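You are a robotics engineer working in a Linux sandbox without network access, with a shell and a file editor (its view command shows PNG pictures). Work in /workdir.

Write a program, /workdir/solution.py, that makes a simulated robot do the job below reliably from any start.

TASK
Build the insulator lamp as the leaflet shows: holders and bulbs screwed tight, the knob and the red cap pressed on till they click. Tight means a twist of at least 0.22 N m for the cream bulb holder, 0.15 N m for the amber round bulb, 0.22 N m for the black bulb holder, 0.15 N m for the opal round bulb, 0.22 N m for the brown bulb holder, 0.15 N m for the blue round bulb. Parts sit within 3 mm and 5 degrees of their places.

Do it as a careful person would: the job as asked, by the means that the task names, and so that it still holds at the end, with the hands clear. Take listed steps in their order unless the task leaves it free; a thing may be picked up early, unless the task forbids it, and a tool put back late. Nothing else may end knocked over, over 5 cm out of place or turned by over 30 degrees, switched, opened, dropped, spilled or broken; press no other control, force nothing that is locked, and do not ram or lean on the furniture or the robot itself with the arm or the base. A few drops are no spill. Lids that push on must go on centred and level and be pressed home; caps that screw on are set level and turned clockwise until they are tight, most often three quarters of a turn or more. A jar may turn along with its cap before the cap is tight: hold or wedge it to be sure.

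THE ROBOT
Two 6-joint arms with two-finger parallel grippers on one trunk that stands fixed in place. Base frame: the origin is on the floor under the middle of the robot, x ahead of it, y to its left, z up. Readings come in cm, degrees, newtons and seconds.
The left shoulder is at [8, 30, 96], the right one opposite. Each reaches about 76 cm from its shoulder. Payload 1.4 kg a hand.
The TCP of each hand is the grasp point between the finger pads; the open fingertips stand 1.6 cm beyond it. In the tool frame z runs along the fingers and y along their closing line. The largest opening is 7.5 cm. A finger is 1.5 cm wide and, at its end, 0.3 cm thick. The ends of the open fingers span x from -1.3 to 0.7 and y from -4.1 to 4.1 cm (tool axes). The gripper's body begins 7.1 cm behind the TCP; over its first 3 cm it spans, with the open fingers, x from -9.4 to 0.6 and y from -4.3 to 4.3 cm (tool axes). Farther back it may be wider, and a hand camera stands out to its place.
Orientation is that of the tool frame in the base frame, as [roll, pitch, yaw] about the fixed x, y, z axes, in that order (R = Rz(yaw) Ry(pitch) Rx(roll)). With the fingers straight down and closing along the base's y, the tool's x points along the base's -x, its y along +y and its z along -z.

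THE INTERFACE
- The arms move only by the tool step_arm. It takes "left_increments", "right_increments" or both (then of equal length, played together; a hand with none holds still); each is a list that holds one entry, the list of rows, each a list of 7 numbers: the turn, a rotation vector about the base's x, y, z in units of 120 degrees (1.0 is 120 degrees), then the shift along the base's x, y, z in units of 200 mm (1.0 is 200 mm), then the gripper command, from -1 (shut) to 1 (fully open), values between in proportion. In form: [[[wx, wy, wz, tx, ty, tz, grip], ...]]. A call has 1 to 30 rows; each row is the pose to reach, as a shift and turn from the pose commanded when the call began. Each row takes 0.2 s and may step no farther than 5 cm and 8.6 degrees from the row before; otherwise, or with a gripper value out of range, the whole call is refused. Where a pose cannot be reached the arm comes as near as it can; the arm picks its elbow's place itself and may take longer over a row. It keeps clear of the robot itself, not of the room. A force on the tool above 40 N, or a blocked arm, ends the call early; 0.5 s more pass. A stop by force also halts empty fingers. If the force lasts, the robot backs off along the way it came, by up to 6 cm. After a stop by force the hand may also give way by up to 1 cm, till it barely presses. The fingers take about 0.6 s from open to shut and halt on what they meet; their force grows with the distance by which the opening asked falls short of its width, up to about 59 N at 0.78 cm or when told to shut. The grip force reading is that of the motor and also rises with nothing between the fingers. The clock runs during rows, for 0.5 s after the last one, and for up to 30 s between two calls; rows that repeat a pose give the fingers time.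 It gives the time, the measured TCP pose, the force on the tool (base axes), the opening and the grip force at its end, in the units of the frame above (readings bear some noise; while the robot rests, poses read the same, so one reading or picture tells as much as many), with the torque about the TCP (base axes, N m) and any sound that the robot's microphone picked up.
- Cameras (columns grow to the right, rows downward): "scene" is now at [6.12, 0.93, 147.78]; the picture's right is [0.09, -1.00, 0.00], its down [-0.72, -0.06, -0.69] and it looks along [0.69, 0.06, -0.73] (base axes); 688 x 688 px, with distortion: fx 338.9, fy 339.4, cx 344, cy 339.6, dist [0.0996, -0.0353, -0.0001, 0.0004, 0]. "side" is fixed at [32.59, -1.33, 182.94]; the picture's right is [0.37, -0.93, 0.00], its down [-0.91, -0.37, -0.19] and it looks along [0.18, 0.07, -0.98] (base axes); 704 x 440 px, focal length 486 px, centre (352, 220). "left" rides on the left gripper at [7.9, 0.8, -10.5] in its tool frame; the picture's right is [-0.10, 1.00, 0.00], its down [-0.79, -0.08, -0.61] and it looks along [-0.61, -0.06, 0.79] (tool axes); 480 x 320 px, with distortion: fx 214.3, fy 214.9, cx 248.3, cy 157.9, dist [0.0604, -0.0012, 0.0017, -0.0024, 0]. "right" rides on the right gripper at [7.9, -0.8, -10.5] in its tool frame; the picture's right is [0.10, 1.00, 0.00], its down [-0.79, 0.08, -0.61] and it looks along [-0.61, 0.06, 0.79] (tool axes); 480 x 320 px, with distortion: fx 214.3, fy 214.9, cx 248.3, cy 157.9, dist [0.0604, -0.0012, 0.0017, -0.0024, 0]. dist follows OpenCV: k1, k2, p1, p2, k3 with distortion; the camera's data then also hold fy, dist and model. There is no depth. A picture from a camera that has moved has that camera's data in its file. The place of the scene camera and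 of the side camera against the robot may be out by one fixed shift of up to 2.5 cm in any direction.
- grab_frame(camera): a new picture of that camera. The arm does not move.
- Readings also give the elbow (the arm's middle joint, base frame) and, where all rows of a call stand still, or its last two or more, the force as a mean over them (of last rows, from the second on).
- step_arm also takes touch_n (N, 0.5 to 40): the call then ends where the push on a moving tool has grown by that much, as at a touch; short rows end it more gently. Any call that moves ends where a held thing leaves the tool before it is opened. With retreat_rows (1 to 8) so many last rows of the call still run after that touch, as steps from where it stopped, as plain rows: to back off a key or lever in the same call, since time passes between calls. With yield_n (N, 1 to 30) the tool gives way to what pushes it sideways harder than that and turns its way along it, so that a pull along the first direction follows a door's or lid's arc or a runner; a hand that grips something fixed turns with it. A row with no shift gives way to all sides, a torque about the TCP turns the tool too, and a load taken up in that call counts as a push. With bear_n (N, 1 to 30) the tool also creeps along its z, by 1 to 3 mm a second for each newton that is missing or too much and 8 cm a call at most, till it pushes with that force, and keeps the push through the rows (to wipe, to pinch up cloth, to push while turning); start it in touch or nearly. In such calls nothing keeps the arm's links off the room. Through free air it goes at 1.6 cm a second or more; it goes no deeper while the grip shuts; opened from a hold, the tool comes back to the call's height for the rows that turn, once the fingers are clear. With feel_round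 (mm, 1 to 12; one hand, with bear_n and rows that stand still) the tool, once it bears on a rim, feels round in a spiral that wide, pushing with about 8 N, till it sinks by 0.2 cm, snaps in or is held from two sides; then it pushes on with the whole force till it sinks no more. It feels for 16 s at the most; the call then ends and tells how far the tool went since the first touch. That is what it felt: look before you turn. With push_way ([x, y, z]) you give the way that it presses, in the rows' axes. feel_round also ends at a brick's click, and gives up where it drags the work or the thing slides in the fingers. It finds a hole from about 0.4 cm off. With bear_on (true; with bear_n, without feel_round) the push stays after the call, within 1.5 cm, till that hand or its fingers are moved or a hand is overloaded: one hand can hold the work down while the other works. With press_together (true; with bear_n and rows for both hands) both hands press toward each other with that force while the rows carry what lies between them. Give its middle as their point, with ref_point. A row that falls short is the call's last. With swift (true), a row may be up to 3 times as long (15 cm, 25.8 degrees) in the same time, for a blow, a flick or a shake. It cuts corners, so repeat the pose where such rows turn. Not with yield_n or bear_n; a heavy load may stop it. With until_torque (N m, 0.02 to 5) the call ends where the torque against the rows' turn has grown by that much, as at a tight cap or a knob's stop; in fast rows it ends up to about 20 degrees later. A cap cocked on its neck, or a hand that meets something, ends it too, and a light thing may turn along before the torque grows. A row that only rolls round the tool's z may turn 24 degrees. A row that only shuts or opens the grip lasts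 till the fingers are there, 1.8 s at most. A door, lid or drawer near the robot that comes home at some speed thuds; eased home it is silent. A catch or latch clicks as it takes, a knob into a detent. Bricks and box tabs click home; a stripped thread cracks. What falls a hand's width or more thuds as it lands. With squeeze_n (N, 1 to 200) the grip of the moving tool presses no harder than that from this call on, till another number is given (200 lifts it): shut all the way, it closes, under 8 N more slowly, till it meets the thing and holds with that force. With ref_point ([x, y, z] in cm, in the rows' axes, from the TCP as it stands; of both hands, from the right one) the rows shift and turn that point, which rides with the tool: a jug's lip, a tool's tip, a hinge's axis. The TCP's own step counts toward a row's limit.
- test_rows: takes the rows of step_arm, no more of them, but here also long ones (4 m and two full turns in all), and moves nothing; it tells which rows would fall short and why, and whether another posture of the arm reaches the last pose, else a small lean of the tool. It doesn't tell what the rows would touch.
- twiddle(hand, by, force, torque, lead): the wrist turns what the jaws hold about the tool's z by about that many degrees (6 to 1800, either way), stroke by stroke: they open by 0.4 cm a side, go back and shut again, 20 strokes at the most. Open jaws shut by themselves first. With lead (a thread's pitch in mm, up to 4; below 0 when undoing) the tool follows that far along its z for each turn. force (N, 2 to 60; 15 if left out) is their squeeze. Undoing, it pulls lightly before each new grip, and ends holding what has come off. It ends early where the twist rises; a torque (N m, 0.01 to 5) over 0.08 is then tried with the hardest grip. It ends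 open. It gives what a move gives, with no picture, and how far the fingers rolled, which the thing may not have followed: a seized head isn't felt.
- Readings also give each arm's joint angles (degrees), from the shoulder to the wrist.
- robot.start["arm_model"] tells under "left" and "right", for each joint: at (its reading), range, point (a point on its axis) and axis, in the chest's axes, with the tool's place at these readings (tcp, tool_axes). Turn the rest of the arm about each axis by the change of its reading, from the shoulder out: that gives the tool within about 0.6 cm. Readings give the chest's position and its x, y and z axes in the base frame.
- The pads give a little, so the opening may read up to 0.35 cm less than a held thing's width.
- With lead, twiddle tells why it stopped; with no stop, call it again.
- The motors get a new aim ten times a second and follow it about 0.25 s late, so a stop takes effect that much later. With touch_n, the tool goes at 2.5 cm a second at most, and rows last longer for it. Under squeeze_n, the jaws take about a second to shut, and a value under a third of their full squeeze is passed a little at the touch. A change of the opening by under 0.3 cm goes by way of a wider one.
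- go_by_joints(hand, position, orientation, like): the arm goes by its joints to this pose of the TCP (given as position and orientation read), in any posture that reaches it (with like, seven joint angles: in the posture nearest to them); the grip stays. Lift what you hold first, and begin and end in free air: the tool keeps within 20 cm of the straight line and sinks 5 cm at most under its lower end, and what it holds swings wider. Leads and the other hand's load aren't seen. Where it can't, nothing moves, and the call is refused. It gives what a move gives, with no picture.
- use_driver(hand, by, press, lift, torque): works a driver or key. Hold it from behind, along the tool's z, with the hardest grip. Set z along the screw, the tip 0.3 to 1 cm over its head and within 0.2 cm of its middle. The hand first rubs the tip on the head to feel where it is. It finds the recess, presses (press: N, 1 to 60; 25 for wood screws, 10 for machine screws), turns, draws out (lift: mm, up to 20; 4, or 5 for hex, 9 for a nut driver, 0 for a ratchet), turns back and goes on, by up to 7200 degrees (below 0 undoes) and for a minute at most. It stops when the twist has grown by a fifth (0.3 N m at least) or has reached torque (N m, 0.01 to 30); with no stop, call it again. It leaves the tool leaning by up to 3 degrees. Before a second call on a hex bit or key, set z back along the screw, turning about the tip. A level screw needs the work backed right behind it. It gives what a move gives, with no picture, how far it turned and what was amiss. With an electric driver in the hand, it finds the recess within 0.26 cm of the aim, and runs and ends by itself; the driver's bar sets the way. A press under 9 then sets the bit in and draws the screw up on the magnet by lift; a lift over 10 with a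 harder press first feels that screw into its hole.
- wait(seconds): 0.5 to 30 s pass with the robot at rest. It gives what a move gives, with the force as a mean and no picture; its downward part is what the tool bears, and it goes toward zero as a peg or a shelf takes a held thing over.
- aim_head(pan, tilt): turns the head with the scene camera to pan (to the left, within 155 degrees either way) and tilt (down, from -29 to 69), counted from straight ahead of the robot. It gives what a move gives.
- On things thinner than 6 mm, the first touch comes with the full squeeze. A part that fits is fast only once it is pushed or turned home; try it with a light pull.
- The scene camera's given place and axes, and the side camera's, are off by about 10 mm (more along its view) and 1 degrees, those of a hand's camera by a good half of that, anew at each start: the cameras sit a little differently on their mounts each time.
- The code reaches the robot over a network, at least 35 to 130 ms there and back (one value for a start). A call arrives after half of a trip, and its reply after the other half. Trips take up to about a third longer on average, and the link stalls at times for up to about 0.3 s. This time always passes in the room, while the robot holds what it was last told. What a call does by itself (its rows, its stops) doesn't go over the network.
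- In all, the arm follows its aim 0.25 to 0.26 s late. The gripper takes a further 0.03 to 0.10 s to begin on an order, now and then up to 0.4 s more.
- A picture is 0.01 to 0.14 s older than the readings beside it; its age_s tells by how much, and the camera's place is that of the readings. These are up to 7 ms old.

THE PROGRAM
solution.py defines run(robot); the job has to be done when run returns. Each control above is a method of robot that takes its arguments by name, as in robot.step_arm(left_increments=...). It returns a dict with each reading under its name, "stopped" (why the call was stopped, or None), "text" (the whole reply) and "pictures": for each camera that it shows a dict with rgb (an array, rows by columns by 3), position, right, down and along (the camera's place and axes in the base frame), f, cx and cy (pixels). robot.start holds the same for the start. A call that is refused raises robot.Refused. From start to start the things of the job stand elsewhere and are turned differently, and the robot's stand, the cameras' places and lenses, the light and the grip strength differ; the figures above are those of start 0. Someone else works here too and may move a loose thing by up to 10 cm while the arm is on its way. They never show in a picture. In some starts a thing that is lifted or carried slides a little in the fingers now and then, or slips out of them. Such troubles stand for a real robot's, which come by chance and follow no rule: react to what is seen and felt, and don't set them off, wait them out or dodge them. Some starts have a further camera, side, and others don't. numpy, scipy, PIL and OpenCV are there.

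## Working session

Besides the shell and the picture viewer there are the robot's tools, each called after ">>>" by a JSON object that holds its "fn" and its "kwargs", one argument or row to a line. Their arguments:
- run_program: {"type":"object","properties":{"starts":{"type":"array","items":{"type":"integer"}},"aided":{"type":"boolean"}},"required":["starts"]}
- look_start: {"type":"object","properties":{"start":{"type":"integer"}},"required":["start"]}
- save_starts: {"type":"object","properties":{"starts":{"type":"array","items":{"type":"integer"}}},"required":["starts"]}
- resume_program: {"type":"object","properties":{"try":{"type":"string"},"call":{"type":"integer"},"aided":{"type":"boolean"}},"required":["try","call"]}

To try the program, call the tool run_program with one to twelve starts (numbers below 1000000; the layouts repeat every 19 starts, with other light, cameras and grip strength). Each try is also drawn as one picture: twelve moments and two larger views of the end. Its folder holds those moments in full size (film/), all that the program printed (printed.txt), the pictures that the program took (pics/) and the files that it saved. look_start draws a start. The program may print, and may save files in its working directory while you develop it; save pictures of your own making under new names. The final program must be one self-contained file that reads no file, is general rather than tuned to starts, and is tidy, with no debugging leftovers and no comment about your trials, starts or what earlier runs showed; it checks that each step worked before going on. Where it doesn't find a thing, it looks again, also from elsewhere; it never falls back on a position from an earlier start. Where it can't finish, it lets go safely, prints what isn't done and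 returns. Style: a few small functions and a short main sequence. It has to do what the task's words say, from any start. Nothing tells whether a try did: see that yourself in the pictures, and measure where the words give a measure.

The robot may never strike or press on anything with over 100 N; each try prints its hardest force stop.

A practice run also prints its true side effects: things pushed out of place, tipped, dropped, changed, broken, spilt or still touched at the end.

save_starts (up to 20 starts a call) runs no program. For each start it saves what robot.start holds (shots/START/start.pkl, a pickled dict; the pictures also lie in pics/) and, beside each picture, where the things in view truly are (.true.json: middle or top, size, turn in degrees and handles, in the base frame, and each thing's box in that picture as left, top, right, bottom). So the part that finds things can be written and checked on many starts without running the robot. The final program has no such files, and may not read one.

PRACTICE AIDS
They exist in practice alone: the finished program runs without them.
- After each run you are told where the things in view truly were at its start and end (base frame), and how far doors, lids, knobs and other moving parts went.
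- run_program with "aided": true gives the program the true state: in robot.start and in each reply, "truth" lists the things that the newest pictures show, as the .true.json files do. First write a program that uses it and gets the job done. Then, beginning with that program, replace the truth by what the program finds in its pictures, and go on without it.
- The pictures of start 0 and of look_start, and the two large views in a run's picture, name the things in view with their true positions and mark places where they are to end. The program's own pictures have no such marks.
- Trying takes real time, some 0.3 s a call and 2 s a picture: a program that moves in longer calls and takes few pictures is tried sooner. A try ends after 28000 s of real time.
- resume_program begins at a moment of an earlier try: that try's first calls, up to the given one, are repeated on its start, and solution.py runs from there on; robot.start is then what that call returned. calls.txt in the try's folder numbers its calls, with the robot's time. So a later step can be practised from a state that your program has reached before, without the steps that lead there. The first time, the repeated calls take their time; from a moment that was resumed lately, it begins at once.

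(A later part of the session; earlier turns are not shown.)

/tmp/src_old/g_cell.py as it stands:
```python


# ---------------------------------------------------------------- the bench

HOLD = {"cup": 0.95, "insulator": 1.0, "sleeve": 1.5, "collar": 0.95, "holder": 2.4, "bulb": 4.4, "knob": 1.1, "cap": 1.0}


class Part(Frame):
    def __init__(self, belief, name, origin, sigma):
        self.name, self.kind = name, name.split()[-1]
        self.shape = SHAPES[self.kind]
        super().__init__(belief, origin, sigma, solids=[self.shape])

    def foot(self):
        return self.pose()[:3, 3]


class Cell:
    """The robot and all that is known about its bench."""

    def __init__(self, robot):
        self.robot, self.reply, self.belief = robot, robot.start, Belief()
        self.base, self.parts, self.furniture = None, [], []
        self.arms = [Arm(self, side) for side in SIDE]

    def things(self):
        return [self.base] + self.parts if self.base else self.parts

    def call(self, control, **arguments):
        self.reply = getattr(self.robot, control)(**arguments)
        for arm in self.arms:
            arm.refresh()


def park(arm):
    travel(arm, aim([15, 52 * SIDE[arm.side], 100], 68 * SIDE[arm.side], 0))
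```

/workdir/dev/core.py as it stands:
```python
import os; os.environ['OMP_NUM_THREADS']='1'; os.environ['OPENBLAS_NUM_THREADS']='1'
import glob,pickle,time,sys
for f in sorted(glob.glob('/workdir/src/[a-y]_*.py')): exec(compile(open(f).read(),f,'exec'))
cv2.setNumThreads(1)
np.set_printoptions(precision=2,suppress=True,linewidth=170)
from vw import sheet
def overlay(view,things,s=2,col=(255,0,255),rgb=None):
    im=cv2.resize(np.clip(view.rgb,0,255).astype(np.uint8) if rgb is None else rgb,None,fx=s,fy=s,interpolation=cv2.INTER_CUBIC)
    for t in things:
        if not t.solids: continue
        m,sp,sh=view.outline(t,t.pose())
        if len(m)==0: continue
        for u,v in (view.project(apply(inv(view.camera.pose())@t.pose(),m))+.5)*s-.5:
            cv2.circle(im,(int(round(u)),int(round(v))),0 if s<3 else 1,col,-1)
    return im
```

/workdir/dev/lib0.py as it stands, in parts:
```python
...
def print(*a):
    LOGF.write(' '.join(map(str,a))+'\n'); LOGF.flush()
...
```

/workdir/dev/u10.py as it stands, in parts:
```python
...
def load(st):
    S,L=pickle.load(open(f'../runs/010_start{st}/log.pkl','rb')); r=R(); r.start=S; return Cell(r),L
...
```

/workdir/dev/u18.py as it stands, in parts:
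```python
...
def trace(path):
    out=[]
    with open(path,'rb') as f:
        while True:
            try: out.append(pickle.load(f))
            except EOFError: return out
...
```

```bash
cd /workdir && cat src/e_plan.py src/g_cell.py
```

```text
# ---------------------------------------------------------------- room for the hands

def cloud(corners, spacing):
    """Points on all lines between the corners of a solid."""
    corners = np.array(corners, float)
    points = np.vstack([np.linspace(a, b, int(norm(a - b) / spacing) + 2) for a in corners for b in corners])
    return points[np.unique(np.rint(points / spacing), axis=0, return_index=True)[1]]


def balls(points, radius):
    return np.c_[points, np.full(len(points), radius)]


FINGER = balls(np.vstack([FINGER_CORNERS, cloud(FINGER_CORNERS, 1.0)]), 0)
PALM = np.vstack([
    balls(cloud([(x, y, z) for x in (-8.6, -0.2) for y in (-3.7, 3.7) for z in (-7.9, -9.5)], 1.7), 1.0),
    balls([(-4.4, 0, -12), (-4.4, 0, -16)], 4.2),
    balls([(2.5, 0, -11), (5.5, 0, -11.5), (8.4, -0.8, -11.2), (8.4, 0.8, -11.2)], 1.7)])
OWN_BODY = [0, 0, 1, 0, 16.5, 41, 2, 88.5]


def hand_balls(opening):
    one = FINGER + [0, opening / 2, 0, 0]
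    return np.vstack([one, one * [1, -1, 1, 1], PALM])


def footprint(thing, solid):
    """An upright rounded box round a solid: x, y, its heading's cosine and sine, half sizes, rounding and top."""
    T = thing.pose()
    if isinstance(solid, Block):
        return [*apply(T, solid.centre)[:2], *T[:2, 0], *solid.half[:2], 0, T[2, 3] + solid.centre[2] + solid.half[2]]
    centre, axis = apply(T, solid.centre), T[:3, 2]
    lean = norm(axis[:2])
    return [*centre[:2], *unit(axis[:2] + 1e-6), lean * solid.height / 2, 0, solid.radius,
            centre[2] + abs(axis[2]) * solid.height / 2 + lean * solid.radius]


class Room:
    """The things that an arm has to keep clear of."""

    def __init__(self, cell, leave_out=None):
        things = [thing for thing in [cell.base, cell.rack] + cell.parts if thing is not leave_out]
        self.boxes = np.array([OWN_BODY] + [footprint(thing, solid) for thing in things for solid in thing.solids])
        self.bench = cell.bench

    def gaps(self, spheres):
        """The least gap between these spheres and each thing, the table and what leans at its back."""
        x, y, z, radius = spheres.T
        boxes = self.boxes[self.boxes[:, 7] > (z - radius).min() - 3]
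        cx, cy, c, s, a, b, rounding, top = boxes.T[..., None]
        along, across = abs((x - cx) * c + (y - cy) * s) - a, abs((y - cy) * c - (x - cx) * s) - b
        aside = np.hypot(np.maximum(along, 0), np.maximum(across, 0)) + np.minimum(np.maximum(along, across), 0) - rounding
        back = np.maximum(self.bench.at(self.bench.to_back, spheres[:, :3]) + 0.25 * np.maximum(z - TABLE - 8, 0), z - TABLE - 30)
        return np.r_[(np.maximum(aside, z - top) - radius).min(1), (z - radius).min() - TABLE, (back - radius).min()]

    def arm_gaps(self, arm, tool, joints, hand):
        """The gaps round an arm with the spheres hand on its tool."""
        heading, upper, elbow = joints[:3] * DEG
        lengths = np.linspace(0, FOREARM, 6)
        out, up = (UPPER_ARM * f(upper) + lengths * f(upper + elbow) for f in (np.sin, np.cos))
        forearm = shoulder(arm.side) + np.c_[np.outer(out + 2, [np.cos(heading), np.sin(heading)]), up]
        return self.gaps(np.vstack([np.c_[apply(tool, hand[:, :3]), hand[:, 3]], balls(forearm, 4.2)]))

    def costs(self, arm, tools, opening, lift):
        """How awkward it is to come down to each of these poses; infinite if it is out of reach or touches something."""
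        joints = arm.wrist.joints_for(np.array([tools, raised(tools, lift)]))
        spare = np.minimum(joints - LOWEST, HIGHEST - joints).min(axis=(0, 2))
        costs, hand = np.full(len(tools), np.inf), hand_balls(opening)
        for k in np.nonzero((spare > 1) & (abs(tools[:, 2, 1]) < 0.15))[0]:
            gaps = self.arm_gaps(arm, raised(tools[k], 0.5), joints[0, k], hand)
            if gaps.min() > 0.3:
                costs[k] = 3 * np.exp(-spare[k] / 6) + 4 * np.exp(-np.square(gaps / 0.9)).sum() + norm(joints[0, k, 4:]) / 200
        for T in arm.shunned:
            costs += 3 * np.exp(-np.square(norm((tools - T)[:, :3] @ [0, 0, -12, 1], axis=1) / 6))
        return costs


def travel(arm, target):
    """Takes the arm to a pose, over all that is in the way; the other arm makes room first."""
    if arm.cell.busy not in (None, arm):
        park(arm.cell.busy)
    arm.cell.busy = arm
    room, hand = Room(arm.cell, arm.held), hand_balls(max(arm.opening, arm.reading("width")))
    if arm.held:
        rim = Round.SPOKES[::6] * arm.held.shape.radius
        hand = np.vstack([hand, balls(apply(arm.held.origin, np.vstack([rim, rim + Z * arm.held.shape.height, [0, 0, 0]])), 0)])

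    def gap(path):
        return min(room.arm_gaps(arm, arm.wrist.frames_for(joints)[-1], joints, hand).min()
                   for a, b in zip(path, path[1:]) for joints in np.linspace(a, b, int(abs(b - a).max() / 2.5) + 2))

    def via(T, height, inward):
        way = (shoulder(arm.side) - T[:3, 3]) * [1, 1, 0]
        shift = unit(way) * np.clip(norm(way) - 32, 0, inward) + Z * max(height - T[2, 3], 0)
        return np.clip(arm.wrist.joints_for(pose(shift) @ T), LOWEST, HIGHEST)

    start, end = arm.wrist.joints, arm.wrist.joints_for(target)
    wanted = min(2.5, 0.8 * gap([start, start]), 0.8 * gap([end, end]))
    best = -np.inf, None
    for height, inward in [(0, 0), (12, 0), (16, 0), (20, 0), (16, 8), (24, 0), (22, 8), (29, 0), (28, 8), (34, 5), (34, 15)]:
        path = [start, via(arm.pose(), TABLE + height, inward), via(target, TABLE + height, inward), end]
        best = max(best, (min(gap(path), gap(path[1:3]) - (height > 0)), path), key=lambda each: each[0])
        if best[0] >= wanted:
            break
    if best[0] < wanted: log('  tight travel %.1f of %.1f' % (best[0], wanted)) #D
    arm.run(best[1][1:])


def home(side):
    return aim([15, 52 * SIDE[side], 100], 68 * SIDE[side], 0)


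def park(arm):
    travel(arm, home(arm.side))
    arm.cell.busy = None


# ---------------------------------------------------------------- choosing holds

# Heights above a part's foot at which the pads may take it, the better one first.
HOLDS = {"cup": [0.95], "insulator": [1.0, 2.8], "sleeve": [1.5, 2.4], "collar": [0.95], "holder": [2.6, 4.3],
         "bulb": [4.7, 5.6], "knob": [1.1], "cap": [1.0]}
SCREWED = {"holder": 1620, "bulb": 860}
PAD = np.array([0.2, 0, 1.0])
HOVER = 6
SPINS = np.array([pose(turn=-Z * angle) for angle in range(0, 360, 5)])
Hold = namedtuple("Hold", "cost arm grip")


def grips(kind):
    """Poses of the tool against a part, each with what it costs to depart from the usual one."""
    return [(aim(Z * height, 0, tilt) @ pose(-PAD), abs(tilt - 30) / 60 + 0.4 * k)
            for k, height in enumerate(HOLDS[kind]) for tilt in range(-40, 81, 5)]


def opening_for(part, play=0.6):
    return 2 * (part.shape.radius + play)


def best_hold(room, arm, part, at, grip, lift=HOVER, sweep=0):
    """The best way round for a grip on a part that is at a pose and is to be turned clockwise by sweep."""
    costs = room.costs(arm, at @ SPINS @ grip, opening_for(part), lift)
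    costs = np.mean([np.roll(costs, -k) for k in range(sweep // 5 + 1)], axis=0)
    return Hold(costs.min(), arm, SPINS[costs.argmin()] @ grip)


def seat_of(cell, step):
    return cell.base.pose() @ pose(PEGS[step.peg].at + Z * step.seat)


def entry_of(step):
    """How far above its seat a part meets its peg."""
    return 2.8 if kind_of(step.name) == "bulb" else PEGS[step.peg].height - step.seat


def seat_hold(room, arm, part, step, grip):
    return best_hold(room, arm, part, seat_of(arm.cell, step), grip, entry_of(step) + 3, 40 * (part.kind in SCREWED))


def free_spots(cell, near):
    """Poses on the bare table with room all round, the handiest first."""
    bench = cell.bench
    spots = CELLS[::2, ::2][bench.distance_to(~bench.bare)[::2, ::2] > 4]
    reach = np.max([norm(spots - shoulder(side) * [1, 1, 0] - Z * TABLE, axis=1) for side in SIDE], axis=0)
    chosen = []
    for spot in spots[np.argsort(np.maximum(reach, 50) + 0.05 * norm(spots - near, axis=1))]:
        if len(chosen) < 10 and spot[0] > 28 and all(norm(spot - other) > 4 for other in chosen) and cell.free(spot, 4):
            chosen.append(spot)
    return [pose(spot) for spot in chosen]


def plan_fetch(cell, step, part):
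    """The cost and the hold for picking a part up, and the spot where it must change hands or grips, if any."""
    room = Room(cell, part)
    ways = [(arm, *grip) for arm in cell.arms for grip in grips(part.kind)]
    picks = [best_hold(room, arm, part, part.pose(), grip) for arm, grip, _ in ways]
    fetch = np.array([pick.cost + extra / 3 for pick, (_, _, extra) in zip(picks, ways)])
    place = np.array([seat_hold(room, arm, part, step, grip).cost + extra for arm, grip, extra in ways])
    best = (fetch + place).min(), picks[(fetch + place).argmin()], None
    for spot in free_spots(cell, seat_of(cell, step)[:3, 3]):
        if best[0] > fetch.min() + place.min() + 3:
            there = np.array([best_hold(room, arm, part, spot, grip).cost if min(a, b) < np.inf else np.inf
                              for (arm, grip, _), a, b in zip(ways, fetch, place)])
            best = min(best, ((fetch + there).min() + (there + place).min() + 2, picks[(fetch + there).argmin()], spot), key=lambda each: each[0])
    return best


def plan_stroke(cell, part):
    """The hold from which a part on its peg can be turned far and safely, and that angle."""
    room, best = Room(cell, part), (np.inf, None, 0)
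    for arm in cell.arms:
        for grip, extra in grips(part.kind)[10::2]:
            costs = room.costs(arm, part.pose() @ SPINS @ grip, opening_for(part), 3)
            for sweep in range(30, 151, 10):
                window = np.array([np.roll(costs, -k) for k in range(sweep // 5 + 1)])
                totals = window.mean(0) + 0.3 * window.max(0) + 250 / sweep + extra / 2 + 0.2 * (arm is not cell.busy)
                if totals.min() < best[0]:
                    best = totals.min(), Hold(totals.min(), arm, SPINS[totals.argmin()] @ grip), sweep
    return best[1:]


# ---------------------------------------------------------------- the bench

class Cell:
    """The robot and all that is known about its bench."""

    def __init__(self, robot):
        self.robot, self.reply, self.belief = robot, robot.start, Belief()
        self.base, self.rack = Thing(self.belief, "base", BASE), Thing(self.belief, "rack", RACK)
        self.parts = [Thing(self.belief, step.name, [SHAPES[kind_of(step.name)]]) for step in STEPS]
        self.arms = [Arm(self, side) for side in SIDE]
        self.head = self.bench = self.busy = None

    def things(self):
        return [thing for thing in [self.base, self.rack] + self.parts if thing.seen]

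    def call(self, control, **arguments):
        try:
            self.reply = getattr(self.robot, control)(**arguments)
        except self.robot.Refused as refusal:
            raise Trouble(refusal) from None
        for arm in self.arms:
            arm.refresh()
        return self.reply["stopped"]

    def free(self, point, margin):
        """Whether nothing that is known stands within this margin of a point on the table."""
        point = point * [1, 1, 0] + Z * (TABLE + 1)
        return all(thing.shape.distance(apply(inv(thing.pose()), point)) > margin for thing in self.things())

    def doubt(self, view):
        """Gives up the loose parts that a picture should show and does not."""
        for part, fit in view.fits.items():
            if part in self.parts and not part.parent and fit.share > 0.75 and not shows(view, part):
                log('  doubt', part.name, part.foot(), '%.2f %.2f' % (fit.quality, merit(view, part.name, fit))) #D
                part.seen = False
                view.things.remove(part)

    def search(self, view):
        """Looks in a picture for the parts that are missing."""
        def allowed(point, slack):
            return self.bench.at(self.bench.off_top, point) <= 1 + slack and (slack or self.free(point, 0.7))

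        missing = [part for part in self.parts if not part.seen]
        found = [each for name in sorted({part.name for part in missing}) for each in sightings(view, name, pose(), allowed) if each.worth > 0.38]
        if found:
            assign(view, missing, found)
        for part in missing: log('  found' if part.seen else '  missing', part.name, part.foot()) #D

    def glance(self):
        """Takes stock with the head camera."""
        if self.busy:
            park(self.busy)
        picture = self.robot.grab_frame(camera="scene")["pictures"]["scene"]
        self.head = self.head or Camera(self.belief, camera_pose(picture), [1.6, 1.6, 1.8, 0.8, 0.8, 0.8])
        view = View(picture, self.head, self.things())
        view.balance(CELLS[self.bench.bare] if self.bench else CELLS[26:50, 36:96].reshape(-1, 3))
        view.track_all([thing for thing in self.things() if not thing.parent])
        for thing, find in ((self.base, find_base), (self.rack, find_rack)):
            if thing not in view.fits or view.fits[thing].quality < 0.45:
                quality, T = best_fit(view, thing, find(view), spread(0.7, 0.7, 0, 0, 0, 3))
                log('  find', thing.name, quality, T is not None and T[:2, 3]) #D
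                if quality > 0.42:
                    view.enter(thing, T)
        self.bench = self.bench or Bench(view)
        self.doubt(view)
        self.search(view)
        self.bench = Bench(view)
        return view


# Where a hand looks from: its heading from the shoulder, distance, height, turn and tilt.
LOOKOUTS = [(-25, 30, 22, 0, 0), (5, 32, 20, -35, 10), (-50, 36, 20, 35, 15), (-25, 40, 21, 0, 35), (0, 26, 19, 10, -12), (-60, 32, 19, -10, -5)]


def look_round(arm):
    """Looks over the bench from several sides, which also calibrates the arm."""
    for heading, distance, height, turn, tilt in LOOKOUTS:
        heading, turn = SIDE[arm.side] * np.array([heading, turn])
        point = apply(pose([*shoulder(arm.side)[:2], TABLE + height], Z * heading), X * distance)
        travel(arm, aim(point, heading + turn, tilt))
        view = arm.look()
        arm.cell.doubt(view)
        arm.cell.search(view)
        log('lookout', len(view.fits), '%.2f' % np.mean([f.quality for f in view.fits.values()] + [.7])) #D


def survey(cell):
    for arm in cell.arms:
        arm.run([arm.wrist.joints_for(home(arm.side))])
    cell.call("aim_head", pan=0, tilt=56)
    cell.glance()
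    for arm in cell.arms[::-1]:
        look_round(arm)
```

```bash
cd /workdir && cat src/h_hand.py src/m_main.py src/z_dev.py
```

```text
# ---------------------------------------------------------------- picking up and setting down

def pad_height(part):
    return Z * apply(inv(part.origin), PAD)[2]


def slack(part, slide, pivot):
    """The covariance of a held part that may have slid and pivoted between the pads."""
    pads = adjoint(pose(pad_height(part)))
    return pads @ spread(slide, slide / 3, slide, pivot / 3, pivot, 0) @ pads.T


def upright(arm, foot):
    """The pose of the tool that stands the held part upright at foot."""
    T = arm.held.pose()
    return pose(foot, unit(np.cross(T[:3, 2], Z)) * np.arccos(min(T[2, 2], 1)) / DEG) @ pose(-T[:3, 3]) @ arm.pose()


def see_held(arm):
    """Looks, and finds out how the held part now sits in the fingers."""
    part, view = arm.held, arm.look()
    o = part.origin #D
    part.loosen(slack(part, 0.015, 0.3))
    fit = view.track(part)
    quality = fit.quality if fit else 0
    pivots = [0] if quality > 0.55 else [0, -14, 14, -28, 28, -45, 45, -65, 65]
    better, T = best_fit(view, part, [part.pose() @ turned(pose(), pad_height(part), Y * a) for a in pivots], slack(part, 0.4, 6))
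    if better > max(quality + 0.12, 0.45):
        part.attach(arm.wrist, inv(arm.pose()) @ T, slack(part, 0.2, 4))
        view.track(part)
        log('  SLID') #D
    dev_held(arm, view, o, quality, better) #D
    if max(quality, better) < 0.35:
        raise Trouble(f"the {part.name} does not show in the fingers")
    return view


def close_on(arm, part, grip):
    """Comes to a grip on a part that is close by, and shuts the fingers on it."""
    arm.settle(part.pose() @ grip, 0.15)
    view = arm.look()
    arm.settle(part.pose() @ grip, 0.15)
    miss = (part.pose() @ grip - arm.pose())[:3, 3]
    log('  at', miss, part in view.fits and '%.2f' % view.fits[part].quality, state(arm)) #D
    if norm(miss) > 0.5:
        raise Trouble(f"the hand does not get to the {part.name}")
    if abs(arm.jaws(0) - 2 * part.shape.radius + 0.1) > 0.4:
        raise Trouble(f"the fingers did not shut on the {part.name}")


def reach_for(hold, part):
    """Comes down over a part, after making sure that it and its neighbours are still where they were."""
    arm, cell = hold.arm, hold.arm.cell
    arm.opening = min(opening_for(part, 0.75), 7.5)
    travel(arm, raised(part.pose() @ hold.grip, HOVER))
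    (part.parent or part).loosen(sliding(part.pose(), 0.3, 1))
    view = arm.look()
    dev_look(arm, view, part) #D
    if not shows(view, part):
        raise Trouble(f"the {part.name} is not where it was")
    goal = part.pose() @ hold.grip
    arm.follow(raised(goal, HOVER - 1), raised(goal, 1.2), step=1.5)
    arm.follow(goal, step=0.7)


def pick(hold, part):
    arm = hold.arm
    log('PICK', part.name, arm.side, part.foot(), 'cost %.2f' % hold.cost, tilt_yaw(part.pose() @ hold.grip)) #D
    arm.shunned.append(part.pose() @ hold.grip)
    reach_for(hold, part)
    close_on(arm, part, hold.grip)
    arm.shunned.pop()
    seen = inv(arm.pose()) @ part.pose()
    axis = unit(seen[:3, 2] * [1, 0, 1])
    origin = pose(seen[:3, 3] * [1, 0, 1], Y * np.arctan2(axis[0], axis[2]) / DEG)
    part.attach(arm.wrist, origin, spread(*[0] * 6), keep=(1, 0, 1, 0, 1, 0))
    part.loosen(slack(part, 0.08, 2))
    arm.held = part
    arm.follow(raised(arm.pose(), HOVER))
    see_held(arm)


def let_go(arm, parent, origin, noise):
    """Opens the fingers; the part is then taken to be at origin on its parent."""
    part = arm.held
    arm.relax()
    arm.held = None
    part.attach(parent, origin, noise, keep=(parent is None,) * 2 + (0,) * 4)
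    arm.jaws(opening_for(part, 0.5))


def withdraw(arm, part):
    """Lifts the open hand off a part, and checks that the part stays."""
    arm.follow(raised(arm.pose(), HOVER))
    view = arm.look()
    dev_look(arm, view, part) #D
    if not shows(view, part):
        raise Trouble(f"the {part.name} did not stay where it was put")


def set_down(arm, wanted=()):
    """Stands the held part on the table: at the wanted spot, or else at a free one."""
    part, room = arm.held, Room(arm.cell, arm.held)
    for spot in [*wanted, *free_spots(arm.cell, part.foot())]:
        hold = best_hold(room, arm, part, spot, inv(part.origin))
        if hold.cost < np.inf:
            break
    else:
        raise Trouble(f"there is no place to stand the {part.name}")
    log('SET DOWN', part.name, spot[:3, 3], 'cost %.2f' % hold.cost) #D
    travel(arm, raised(spot @ hold.grip, HOVER))
    for height in (2, 0.5):
        see_held(arm)
        arm.follow(upright(arm, spot[:3, 3] + Z * height), step=1.5)
    arm.strain[:] = 0
    for _ in range(3):
        if part.foot()[2] > TABLE + 0.05:
            arm.follow(upright(arm, part.foot() * [1, 1, 0] + Z * (TABLE - 0.1)), step=0.3)
    log('  down', part.foot(), part.pose()[:2, 2] / DEG, arm.strain, state(arm)) #D
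    arm.strain[:] = 0
    stand = pose([*part.foot()[:2], TABLE])
    let_go(arm, None, stand, sliding(stand, 0.15, 0))
    withdraw(arm, part)


# ---------------------------------------------------------------- fitting parts

# How far above its seat a part stops until it is pressed or screwed.
CATCH = {"holder": 0.45, "bulb": 0.9, "cap": 0.4, "knob": 0.4}
OFFSETS = np.array([(0, 0), (0, 0), (-0.15, 0), (0.15, 0), (0, 0.15), (0, -0.15)]) @ np.eye(2, 3)
TWIST = 0.45


def height_on(cell, step, part):
    return part.foot()[2] - seat_of(cell, step)[2, 3]


def line_up(arm, step, offset):
    """Brings the held part upright just over its peg, by sight."""
    cell = arm.cell
    cell.base.loosen(sliding(cell.base.pose(), 0.1, 0.3))
    for height in (1.1, 0.45, 0.35):
        view = see_held(arm)
        lamp = [fit.quality for thing, fit in view.fits.items() if cell.base in (thing, thing.parent)]
        if not lamp or np.mean(lamp) < 0.42:
            raise Trouble("the base is not where it was")
        over = seat_of(cell, step)[:3, 3] + offset + Z * (entry_of(step) + height)
        arm.follow(upright(arm, over), step=0.8)
    for _ in range(4):
        if norm((arm.held.foot() - over)[:2]) > 0.08:
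            arm.follow(upright(arm, over))
    log('  lined up', arm.held.foot() - over, state(arm)) #D
    arm.strain[:] = 0


def sink(arm, step, offset):
    """Lowers the held part on its peg; tells whether it went as far as it should by itself."""
    seat, entry, catch = seat_of(arm.cell, step)[:3, 3] + offset, entry_of(step), CATCH.get(arm.held.kind, 0)
    heights = [h for h in (entry - 0.15, entry - 0.55, entry - 1) if h > catch + 0.2] + ([catch + 0.6] if entry > catch + 2 else [])
    for height in heights + [catch - 0.1]:
        arm.follow(upright(arm, seat + Z * height), step=1)
        log('    sink %.2f' % height, arm.held.foot() - seat, arm.reading('force')) #D
        if height_on(arm.cell, step, arm.held) > height + 0.5:
            return False
    if height_on(arm.cell, step, arm.held) > catch + 0.08:
        arm.follow(upright(arm, seat + Z * (catch - 0.1)))
    return height_on(arm.cell, step, arm.held) < catch + 0.3


def holds_fast(arm):
    """Whether the held part resists a light pull."""
    arm.relax()
    before = arm.pose()[2, 3]
    arm.follow(raised(arm.pose(), 1.1), step=0.6)
    log('  pull', arm.pose()[2, 3] - before, state(arm)) #D
    return arm.pose()[2, 3] < before + 0.6


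def press_home(arm, step, offset):
    """Presses ever harder, straight down the peg, until the part clicks."""
    part = arm.held
    for _ in range(14):
        over = seat_of(arm.cell, step)[:3, 3] + offset + Z * height_on(arm.cell, step, part)
        arm.run([arm.wrist.joints_for(between(arm.pose(), upright(arm, over), 0.7)) + arm.give(-2.5 * Z, part.foot())], 0.4)
        log('    press', part.foot() - seat_of(arm.cell, step)[:3, 3], part.pose()[:2, 2] / DEG, arm.strain, state(arm)) #D
        if "click" in arm.cell.reply["text"]:
            return holds_fast(arm)
        if norm((part.foot() - over)[:2]) > 0.5:
            break
    return False


def swing(arm, part, angle, sinking=0.0, **options):
    """Swings the hand about a part's upright axis; tells how far it went and whether a twist stopped it."""
    start, shares = arm.pose(), np.linspace(0, 1, int(abs(angle) / 4) + 2)[1:]
    tools = np.array([raised(turned(start, part.foot(), Z * angle * share), -sinking * share) for share in shares])
    stopped = arm.run(arm.wrist.joints_for(tools), **options)
    return rotvec(arm.pose() @ inv(start))[2], stopped


def start_thread(arm, step, offset):
    arm.follow(raised(arm.pose(), -0.5))
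    swing(arm, arm.held, -40, step=1)
    log('  started', arm.held.foot() - seat_of(arm.cell, step)[:3, 3], state(arm)) #D
    return holds_fast(arm)


def fit_on(arm, step):
    """Puts the held part on its peg. Gives up, with the part in the hand, if this grip cannot do it."""
    cell, part = arm.cell, arm.held
    fasten = start_thread if part.kind in SCREWED else press_home if part.kind in CATCH else None
    for offset in OFFSETS:
        hold = seat_hold(Room(cell, part), arm, part, step, inv(part.origin))
        log('FIT', step, offset[:2], 'cost %.2f' % hold.cost, tilt_yaw(seat_of(cell, step) @ hold.grip)) #D
        if hold.cost == np.inf:
            break
        travel(arm, raised(seat_of(cell, step) @ hold.grip, entry_of(step) + 2.5))
        line_up(arm, step, offset)
        dev_mark(cell, 'lined') #D
        if sink(arm, step, offset) and (not fasten or fasten(arm, step, offset)):
            left = CATCH[part.kind] * (part.kind in SCREWED) if fasten else 0
            let_go(arm, cell.base, pose(PEGS[step.peg].at + Z * (step.seat + left)), spread(0.05, 0.05, 0.1, 0.3, 0.3, 0))
            part.step = step
            withdraw(arm, part)
            return True
        arm.relax()
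        arm.follow(raised(arm.pose(), max(entry_of(step) + 2 - height_on(cell, step, part), 0)), step=1)
        see_held(arm)
    return False


def tighten(cell, part):
    """Screws a part down, stroke by stroke, until two strokes in a row end at the twist."""
    hold, sweep = plan_stroke(cell, part)
    if not hold:
        raise Trouble(f"no hand can turn the {part.name}")
    log('TIGHTEN', part.name, hold.arm.side, 'cost %.2f' % hold.cost, sweep, tilt_yaw(part.pose() @ hold.grip)) #D
    arm, lead, total, stopped = hold.arm, CATCH[part.kind] / SCREWED[part.kind], 0, False
    reach_for(hold, part)
    while total < 1.7 * SCREWED[part.kind]:
        close_on(arm, part, hold.grip)
        arm.strain[:] = 0
        sinking = np.clip(height_on(cell, part.step, part), 0, lead * sweep)
        (angle, stopped), stopped_before = swing(arm, part, -sweep, sinking, until_torque=TWIST), stopped
        log('  stroke %.0f total %.0f height %.2f' % (angle, total - angle, height_on(cell, part.step, part)), stopped, arm.strain, state(arm)) #D
        part.correct(np.r_[Z * sinking * angle / sweep, 0, 0, 0])
        part.loosen(spread(0, 0, 0.03, 0, 0, 0))
        cell.base.loosen(sliding(cell.base.pose(), 0.03, 0.2))
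        arm.relax()
        arm.jaws(opening_for(part, 0.5))
        total -= angle
        if stopped and stopped_before and angle > -35:
            return withdraw(arm, part)
        swing(arm, part, rotvec(part.pose() @ hold.grip @ inv(arm.pose()))[2])
    raise Trouble(f"the {part.name} does not get tight")


# ---------------------------------------------------------------- the job

def loose_parts(cell, name):
    """The parts of this name that stand on the table; they are looked for if none is known."""
    for look in [cell.glance] + [lambda arm=arm: look_round(arm) for arm in cell.arms] + [None]:
        parts = [part for part in cell.parts if part.name == name and part.seen and not part.parent]
        if parts and cell.base.seen:
            return parts
        if not look:
            raise Trouble(f"the {name if cell.base.seen else 'base'} is nowhere to be seen")
        look()


def mount(cell, step):
    """Gets the part of a step onto its peg, by way of the table where one grip cannot do it."""
    for _ in range(4):
        plans = [(*plan_fetch(cell, step, part), part) for part in loose_parts(cell, step.name)]
        cost, hold, spot, part = min(plans, key=lambda plan: plan[0])
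        if cost == np.inf:
            raise Trouble(f"no hand can fetch the {step.name}")
        pick(hold, part)
        if spot is None and fit_on(hold.arm, step):
            return part
        set_down(hold.arm, [] if spot is None else [spot])
    raise Trouble(f"the {step.name} does not go on")


def clear_hands(cell):
    """Puts down or lets go of what the hand at work has, and parks it."""
    arm = cell.busy
    if arm:
        if not arm.held:
            arm.jaws(max(arm.opening, arm.reading("width") + 1))
        arm.follow(raised(arm.pose(), np.clip(TABLE + 20 - arm.pose()[2, 3], 0, 12)))
        if arm.held:
            set_down(arm)
        park(arm)


def do_step(cell, step):
    """Does one step of the leaflet; after a trouble it takes stock and goes on from what it finds."""
    for attempt in range(6):
        try:
            if attempt:
                clear_hands(cell)
                cell.glance()
            part = next((part for part in cell.parts if part.step == step), None) or mount(cell, step)
            if part.kind in SCREWED:
                tighten(cell, part)
            return True
        except Trouble as trouble:
            print(f"{step.name}: {trouble}")
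            log('TROUBLE', step.name, trouble) #D
    return False


# ---- DEV harness
import pickle, time, os, glob, traceback
np.set_printoptions(precision=2,suppress=True,linewidth=200)
_LOG=open('dbg.txt','w'); _TRACE=open('trace.pkl','wb')
def log(*a):
    _LOG.write(' '.join(map(str,a))+'\n'); _LOG.flush()
class Spy:
    def __init__(s,robot): s.r=robot; s.start=robot.start; s.Refused=robot.Refused; s.n=0; s.truth=robot.start.get('truth'); s.pics=0
    def __getattr__(s,k):
        f=getattr(s.r,k)
        def g(**kw):
            r=f(**kw); s.n+=1
            pickle.dump((s.n,k,kw,{a:b for a,b in r.items() if a not in('pictures','text','truth','arm_model')},k=='grab_frame' and camera_pose(r['pictures'][kw['camera']])),_TRACE); _TRACE.flush()
            if k=='grab_frame':
                s.truth=r.get('truth'); s.pic=r['pictures'][kw['camera']]; s.pics+=1
            else:
                ex=[l for l in r['text'].split('\n') if l.strip() and not l.startswith(('clock','left_','right_','chest','head','left joints','right joints')) and 'torque grew' not in l]
                if ex: log(f'   #{s.n} >',' / '.join(ex)[:300])
            return r
        return g
def state(arm):
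    return f"#{arm.cell.robot.n} t{arm.cell.reply['clock']:.0f} F{arm.reading('force')} T{arm.reading('wrist_torque')} w{arm.reading('width')} g{arm.reading('gripper_force')}"
def short(n): return n.replace(' bulb holder',' holder').replace(' round','').replace('oak lamp ','')
def truth_of(cell,name,near):
    c=[t for t in cell.robot.truth or [] if short(t['name'])==name]
    return min(c,key=lambda t:norm(np.array(t['centre'])-near)) if c else None
def tr(cell,part):
    t=truth_of(cell,part.name,part.foot()); b=truth_of(cell,'base',part.foot())
    if not t: return ''
    e=apply(part.pose(),part.shape.centre)-t['centre']
    return f"err{e} tilt {t['tilt']} z {t['foot_top_z'][0]}"+(f" base err{cell.base.foot()[:2]-b['centre'][:2]}" if b else '')
def tilt_yaw(T): v=T[:3,1]; yaw=np.degrees(np.arctan2(-v[0],v[1])); return 'tilt %.0f yaw %.0f'%(np.degrees(np.arctan2(T[:2,2]@[np.cos(yaw*DEG),np.sin(yaw*DEG)],-T[2,2])),yaw)
def snap(view,name,s=2):
    im=cv2.resize(np.clip(view.rgb,0,255).astype(np.uint8),None,fx=s,fy=s,interpolation=cv2.INTER_CUBIC)
    for t in view.things:
        m,sp,sh=view.outline(t,t.pose())
        for u,v in (view.project(apply(inv(view.camera.pose())@t.pose(),m))+.5)*s-.5: cv2.circle(im,(int(round(u)),int(round(v))),0,(255,0,255),-1)
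    cv2.imwrite(name+'.jpg',im[:,:,::-1])
def qs(view): return ' '.join('%s%.0f'%(t.name[0]+t.kind[0],f.quality*100) for t,f in view.fits.items() if t.parent or t.name=='base')+' n%d'%len(view.fits)
def dev_held(arm,view,o,q,better):
    part=arm.held; d=inv(o)@part.origin; cell=arm.cell; snap(view,f'v{cell.robot.n}')
    log(f'  held #{cell.robot.n} q %.2f/%.2f'%(q,better),'moved',d[:3,3],rotvec(d)[:2],'axis',part.pose()[:2,2]/DEG,tr(cell,part),qs(view))
def dev_look(arm,view,part):
    cell=arm.cell; snap(view,f'v{cell.robot.n}'); f=view.fits.get(part)
    log(f'  look #{cell.robot.n}',f and 'q %.2f m %.2f s %.2f'%(f.quality,merit(view,part.name,f),f.share),part.origin[:3,3],tr(cell,part),qs(view))
def dev_mark(cell,name): pass
CLASSES=('Cell','Arm','Thing','Frame','Camera','Wrist','Belief','Round','Block','Bench','Step')
def checkpoint(cell,name):
    robot=cell.robot; cell.robot=None; rep=cell.reply; cell.reply={k:v for k,v in rep.items() if k!='pictures'}
    class P(pickle.Pickler):
        def persistent_id(s,o):
            return o.__name__ if isinstance(o,type) and globals().get(o.__name__) is o and o.__name__ in CLASSES else None
    with open(f'ck_{name}_{robot.n}.pkl','wb') as f: P(f).dump((robot.n,cell))
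    cell.robot=robot; cell.reply=rep; log('CHECKPOINT',name,'call',robot.n,'clock',rep['clock'])
def restore(robot,path):
    class U(pickle.Unpickler):
        def persistent_load(s,n): return globals()[n]
    robot.n,cell=U(open(path,'rb')).load(); cell.robot=robot; log('restored',cell.reply['clock'],robot.start.get('clock')); return cell
def dev_run(robot,steps,ck=None):
    robot=Spy(robot); t0=time.time()
    try:
        if ck: cell=restore(robot,ck)
        else: cell=Cell(robot); survey(cell); log(cell.arms[0].wrist.errors[:6],cell.arms[1].wrist.errors[:6])
        for k in steps:
            log('======',k,STEPS[k],'real %.0f'%(time.time()-t0)); checkpoint(cell,k)
            if not do_step(cell,STEPS[k]): print('FAILED',k); log('FAILED',k); break
        checkpoint(cell,'end'); clear_hands(cell); snap(cell.glance(),'end'); log('END',cell.reply['clock'],'real %.0f'%(time.time()-t0))
    except Exception: log(traceback.format_exc()); print('CRASH')
```

```bash
cd /workdir && cat dev/u18.py && cat dev/fake.py && python - <<'E'
import pickle
f=open('runs/012_start21/trace.pkl','rb')
keys=set()
while True:
    try: n,k,kw,r,c=pickle.load(f)
    except EOFError: break
    keys|=set(r)
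    for a in r:
        if 'heard' in a or 'sound' in a: print(n,a,r[a])
print(keys)
E
grep -n "heard" runs/012_start2*/dbg.txt | head -20; sed -n 1,200p runs/012_start21/dbg.txt | cut -c1-220 | sed -n 18,70p
```

```text
from core import *
def trace(path):
    out=[]
    with open(path,'rb') as f:
        while True:
            try: out.append(pickle.load(f))
            except EOFError: return out
def rp(r,h): return pose(r[h+'_position'],Rotation.from_euler('xyz',r[h+'_orientation'],degrees=True).as_rotvec(degrees=True))
if __name__=='__main__':
  for st in (21,22,23):
    T=trace(f'../runs/012_start{st}/trace.pkl'); S=pickle.load(open(f'../runs/010_start{st}/log.pkl','rb'))[0]; M={h:inv(rp(S,h))@camera_pose(S['pictures'][h]) for h in SIDE}
    last=None; D=[]; E=[]; n0=0
    for n,k,kw,r,cam in T:
        if k=='grab_frame' and kw['camera'] in SIDE:
            h=kw['camera']; D.append((cam@inv(M[h])-rp(last,h))[:3,3])
        if k=='step_arm':
            h='left' if 'left_increments' in kw else 'right'; rows=np.array(kw[h+'_increments'][0]); want=rows[-1,3:6]*20
            if last and norm(want)<1.6 and abs(r[h+'_force'][2])<3 and abs(last[h+'_force'][2])<3:
                got=(rp(r,h)-rp(last,h))[:3,3]; E.append((norm(want),*(got-want)))
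                if st==21 and n0<14: n0+=1; print(n,len(rows),want,got,joints_for(h,rp(r,h))-joints_for(h,rp(last,h)))
        if k!='grab_frame': last=r
    D=np.array(D); E=np.array(E); print(st,'pic vs reading rms',np.sqrt((D**2).mean(0)),'max',abs(D).max(0))
    for a,b in ((0,.01),(.01,.2),(.2,.5),(.5,1.6)): m=(E[:,0]>=a)&(E[:,0]<b); print('  want',a,b,m.sum(),np.sqrt((E[m,1:]**2).mean(0)))
"kinematic stand-in with oracle perception: catches crashes before a real try"
import sys,os,pickle,json,glob,numpy as np,time
os.makedirs('/tmp/fk',exist_ok=True); os.chdir('/tmp/fk')
ns={'__name__':'sol'}; exec(compile(open('/workdir/solution.py').read(),'solution.py','exec'),ns)
from scipy.spatial.transform import Rotation
G=type('G',(),{'__getattr__':lambda s,k:ns[k]})(); CELL=[]; ORACLE=[]
_init=G.Cell.__init__
def init(s,r): CELL.append(s); _init(s,r)
G.Cell.__init__=init
_fit,_merit=G.View.fit,G.merit
def fit(s,thing,T,cov):
    if not ORACLE: return _fit(s,thing,T,cov)
    return G.Fit(np.zeros(6),np.zeros((6,6)),np.zeros(6),.8,.9,100,np.full((30,2),100.))
G.View.fit=fit; ns['merit']=lambda v,n,f:.8 if ORACLE else _merit(v,n,f); ns['snap']=lambda *a:0
class Fake:
    class Refused(Exception): pass
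    def __init__(s,st):
        s.start,s.L=pickle.load(open(f'/workdir/runs/010_start{st}/log.pkl','rb')); s.r=dict(s.start); s.turn=0
        s.T={h:G.pose(s.r[h+'_position'],Rotation.from_euler('xyz',s.r[h+'_orientation'],degrees=True).as_rotvec(degrees=True)) for h in ('left','right')}
        s.M={h:np.linalg.inv(s.T[h])@G.camera_pose(s.start['pictures'][h]) for h in s.T}
    def step_arm(s,**kw):
        r=dict(s.r); r['text']=''; r['stopped']=None; caller=[f.name for f in G.traceback.extract_stack()]
        for arm in CELL[0].arms:
            h=arm.side
            if h+'_increments' in kw:
                rows=np.array(kw[h+'_increments'][0]); assert len(rows)<=30; prev=s.T[h]; json.dumps(kw)
                for w in rows:
                    T=G.pose((0,0,0),w[:3]*120)@s.T[h]; T[:3,3]=s.T[h][:3,3]+w[3:6]*20
                    assert np.linalg.norm((T-prev)[:3,3])<=5 and np.linalg.norm(G.rotvec(T@np.linalg.inv(prev)))<=8.6 and abs(w[6])<=1; prev=T
                if 'press_home' in caller or 'holds_fast' in caller: T=s.T[h]; r['text']='click'
                if 'until_torque' in kw:
                    s.turn+=1
                    if s.turn%5 in(4,0): T=s.T[h]; r['stopped']='the torque grew'
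                s.T[h]=T; r[h+'_position']=T[:3,3].tolist(); r[h+'_orientation']=Rotation.from_matrix(T[:3,:3]).as_euler('xyz',degrees=True).tolist(); r['clock']+=.2*len(rows)+.5
                near=min(CELL[0].parts,key=lambda p:np.linalg.norm(G.apply(p.pose(),p.shape.centre)-arm.pose()[:3,3]))
                r[h+'_width']=(w[6]+1)*3.75 or 2*(arm.held or near).shape.radius
        s.r=r; return r
    def wait(s,**kw): return s.step_arm()
    aim_head=test_rows=wait
    def grab_frame(s,camera):
        p=dict(s.L[0]['pic'])
        if camera in s.T:
            ORACLE[:]=[1]; p=dict(s.L[1]['pic']); C=s.T[camera]@s.M[camera]; p.update(position=C[:3,3],right=C[:3,0],down=C[:3,1],along=C[:3,2],rgb=p['rgb']*0+100)
        return dict(pictures={camera:p})
t=time.time(); G.run(Fake(int(sys.argv[1]))); print('real',time.time()-t)
49 heard snap
57 heard pop
94 heard snap
101 heard pop
136 heard snap
143 heard pop
181 heard snap
188 heard pop
226 heard snap
234 heard pop
268 heard snap
275 heard pop
{'stopped', 'right_orientation', 'left_width', "left joints allow a turn about the tool's z of", 'right_gripper_force', 'left_position', 'heard', 'stopped in row 3 (left hand)', 'left_gripper_force', 'right_elbow', 'left_wrist_torque', 'left_joint angles', 'chest position', 'taken', 'clock', 'stops so far', 'left_orientation', 'head pan, tilt', 'left_force', 'left_elbow', 'right_joint angles', 'right_width', 'right_force', 'right_position', 'right_wrist_torque', "right joints allow a turn about the tool's z of", 'chest axes', 'right_mean force', 'left_mean force'}
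runs/012_start21/dbg.txt:50:   #49 > heard: snap
runs/012_start21/dbg.txt:59:   #57 > heard: pop / stops so far: 1 / stopped in row 3 (left hand): the arm was blocked; the commanded pose is now the measured one
runs/012_start21/dbg.txt:106:   #94 > heard: snap / stops so far: 1
runs/012_start21/dbg.txt:120:   #101 > heard: pop / stops so far: 2 / stopped in row 3 (left hand): the arm was blocked; the commanded pose is now the measured one
runs/012_start21/dbg.txt:164:   #136 > heard: snap / stops so far: 2
runs/012_start21/dbg.txt:178:   #143 > heard: pop / stops so far: 3, the hardest at 41 N / stopped in row 3 (left hand): the force on the tool passed its limit at 41 N (the readings are from after the stop); the commanded pose is now the measured one
runs/012_start21/dbg.txt:226:   #181 > heard: snap / stops so far: 3, the hardest at 41 N
runs/012_start21/dbg.txt:240:   #188 > heard: pop / stops so far: 4, the hardest at 41 N / stopped in row 3 (left hand): the arm was blocked; the commanded pose is now the measured one
runs/012_start21/dbg.txt:287:   #226 > heard: snap / stops so far: 4, the hardest at 41 N
runs/012_start21/dbg.txt:303:   #234 > heard: pop / stops so far: 5, the hardest at 41 N / stopped in row 3 (left hand): the arm was blocked; the commanded pose is now the measured one
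runs/012_start21/dbg.txt:347:   #268 > heard: snap / stops so far: 5, the hardest at 41 N
runs/012_start21/dbg.txt:361:   #275 > heard: pop / stops so far: 6, the hardest at 41 N / stopped in row 3 (left hand): the arm was blocked; the commanded pose is now the measured one
runs/012_start22/dbg.txt:50:   #52 > heard: snap
runs/012_start22/dbg.txt:61:   #63 > heard: pop
runs/012_start22/dbg.txt:75:   #81 > heard: snap
runs/012_start22/dbg.txt:86:   #91 > heard: pop
runs/012_start22/dbg.txt:96:   #105 > heard: snap
runs/012_start22/dbg.txt:110:   #118 > heard: pop
runs/012_start22/dbg.txt:123:   #134 > heard: snap
runs/012_start22/dbg.txt:134:   #144 > heard: pop
  found opal bulb [ 44.34 -11.17  74.  ]
  found blue bulb [ 66.28 -11.35  74.  ]
lookout 17 0.77
lookout 14 0.78
lookout 15 0.75
lookout 10 0.72
lookout 9 0.77
lookout 9 0.73
  doubt copper sleeve [40.22 25.7  74.  ] 0.27 0.20
  found copper sleeve [40.82 26.66 74.  ]
lookout 13 0.72
lookout 17 0.75
lookout 14 0.77
lookout 7 0.73
lookout 10 0.78
lookout 7 0.70
[ 0.08 -0.19 -0.64 -1.91  0.34  2.25] [-0.22 -0.52 -0.19  1.   -0.41  1.38]
====== 0 Step(name='red cap', peg='switch', seat=0.3) real 77
CHECKPOINT 0 call 29 clock 50.2
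PICK red cap left [ 34.41 -10.56  74.  ] cost 1.27 tilt 30 yaw -35
  look #31 q 0.90 m 0.75 s 1.00 [ 34.36 -10.57  74.  ]  bb69 n8
  at [-0.04  0.01  0.02] 0.94 #34 t57 F[ 0.2 -0.4  0.2] T[ 0.03  0.02 -0.02] w3.35 g0.0
  held #37 q 0.98/0.99 moved [ 0.03  0.   -0.03] [0.05 0.62] axis [ 0.82 -0.84]  bb70 n9
FIT Step(name='red cap', peg='switch', seat=0.3) [0. 0.] cost 2.60 tilt 31 yaw -19
  held #39 q 0.83/0.83 moved [ 0.  0. -0.] [ 0.03 -0.19] axis [-1.13  0.37]  bb55 n4
  held #41 q 0.97/0.98 moved [-0.01 -0.    0.01] [ 0.02 -0.35] axis [0.08 0.07]  bb56 n4
  held #43 q 0.97/0.98 moved [-0.01  0.    0.01] [ 0.02 -0.17] axis [-0.33  0.2 ]  bb55 n4
  lined up [ 0.06 -0.    0.01] #44 t67 F[-0.1  0.5  0.9] T[-0.01 -0.01  0.02] w1.64 g52.8
    sink 0.70 [-0.08  0.07  0.58] [-0.2  1.  -0.1]
    sink 0.30 [ 0.07 -0.03  0.41] [0.  0.3 0.6]
    press [-0.05 -0.13 -0.18] [ 0.2  -0.18] [ 0.36  1.32  0.22 -0.67  0.31 -0.49] #47 t70 F[-2.8  0.9  0.2] T[-0.03  0.   -0.01] w1.64 g53.2
    press [ 0.    0.   -0.19] [0.17 0.08] [ 1.01  2.85  0.18 -1.38  0.48 -1.49] #48 t71 F[0.3 0.3 4.2] T[-0.01  0.01  0.04] w1.64 g53.2
   #49 > heard: snap
    press [-0.   -0.01 -0.32] [-0.    0.13] [ 1.63  4.57  0.09 -2.07  0.7  -2.37] #49 t72 F[-0.3 -0.2  8.2] T[-0.04  0.06  0.01] w1.64 g52.9
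    press [ 0.01  0.06 -0.4 ] [-0.05 -0.04] [ 2.05  6.27  0.21 -2.77  0.85 -3.3 ] #50 t74 F[-1.8  1.7 14.4] T[ 0.06  0.06 -0.03] w1.64 g52.8
    press [-0.04  0.02 -0.43] [ 0.39 -0.37] [ 2.21  7.52  0.34 -3.44  1.06 -4.29] #51 t75 F[-4.2  0.9 12.1] T[ 0.1  -0.12 -0.03] w1.64 g53.2
    press [-0.03  0.08 -0.46] [ 0.28 -0.07] [ 2.75  9.01  0.2  -4.12  1.2  -5.27] #52 t77 F[-3.1  0.2 18. ] T[ 0.03 -0.03 -0.01] w1.64 g52.9
    press [-0.13 -0.   -0.53] [ 0.25 -0.16] [ 3.12 10.47  0.27 -4.7   1.44 -6.21] #53 t78 F[-6.5  2.  21.1] T[-0.07 -0.04 -0.02] w1.64 g52.9
    press [-0.12  0.07 -0.61] [ 0.86 -0.25] [ 3.42 11.33  0.34 -5.35  1.58 -7.15] #54 t79 F[-8.8  1.2 25.1] T[-0.05 -0.17 -0.03] w1.64 g53.5
    press [-0.32  0.1  -1.12] [ 0.99 -0.2 ] [ 3.79 12.23  0.3  -5.78  1.71 -7.66] #55 t80 F[-9.4  3.1 28.4] T[ 0.01 -0.05  0.03] w1.64 g52.9
    press [-0.35  0.13 -1.18] [ 1.05 -0.31] [ 4.04 13.07  0.37 -6.24  1.83 -8.6 ] #56 t82 F[-10.8   2.7  32.7] T[-0.06 -0.09  0.01] w1.64 g53.2
   #57 > heard: pop / stops so far: 1 / stopped in row 3 (left hand): the arm was blocked; the commanded pose is now the measured one
TROUBLE red cap stopped in row 3 (left hand): the arm was blocked; the commanded pose is now the measured one
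   #58 > stops so far: 1
SET DOWN red cap [40.  6. 74.] cost 1.26
   #59 > stops so far: 1
  held #60 q 0.97/0.97 moved [-0.    0.    0.01] [0.04 0.05] axis [-0.17 -0.24]  bb78 n10
   #61 > stops so far: 1
  held #62 q 0.94/0.97 moved [ 0.02 -0.   -0.  ] [-0.   -0.09] axis [-0.72  0.24]  bb77 n10
   #63 > stops so far: 1
   #64 > stops so far: 1
   #65 > stops so far: 1
  down [40.1   5.96 73.89] [-0.18  0.2 ] [ 0.4   0.4  -0.06 -0.18  0.11 -0.18] #65 t91 F[ 0.1 -0.1  0.9] T[-0.03  0.01  0.  ] w1.64 g52.8
```

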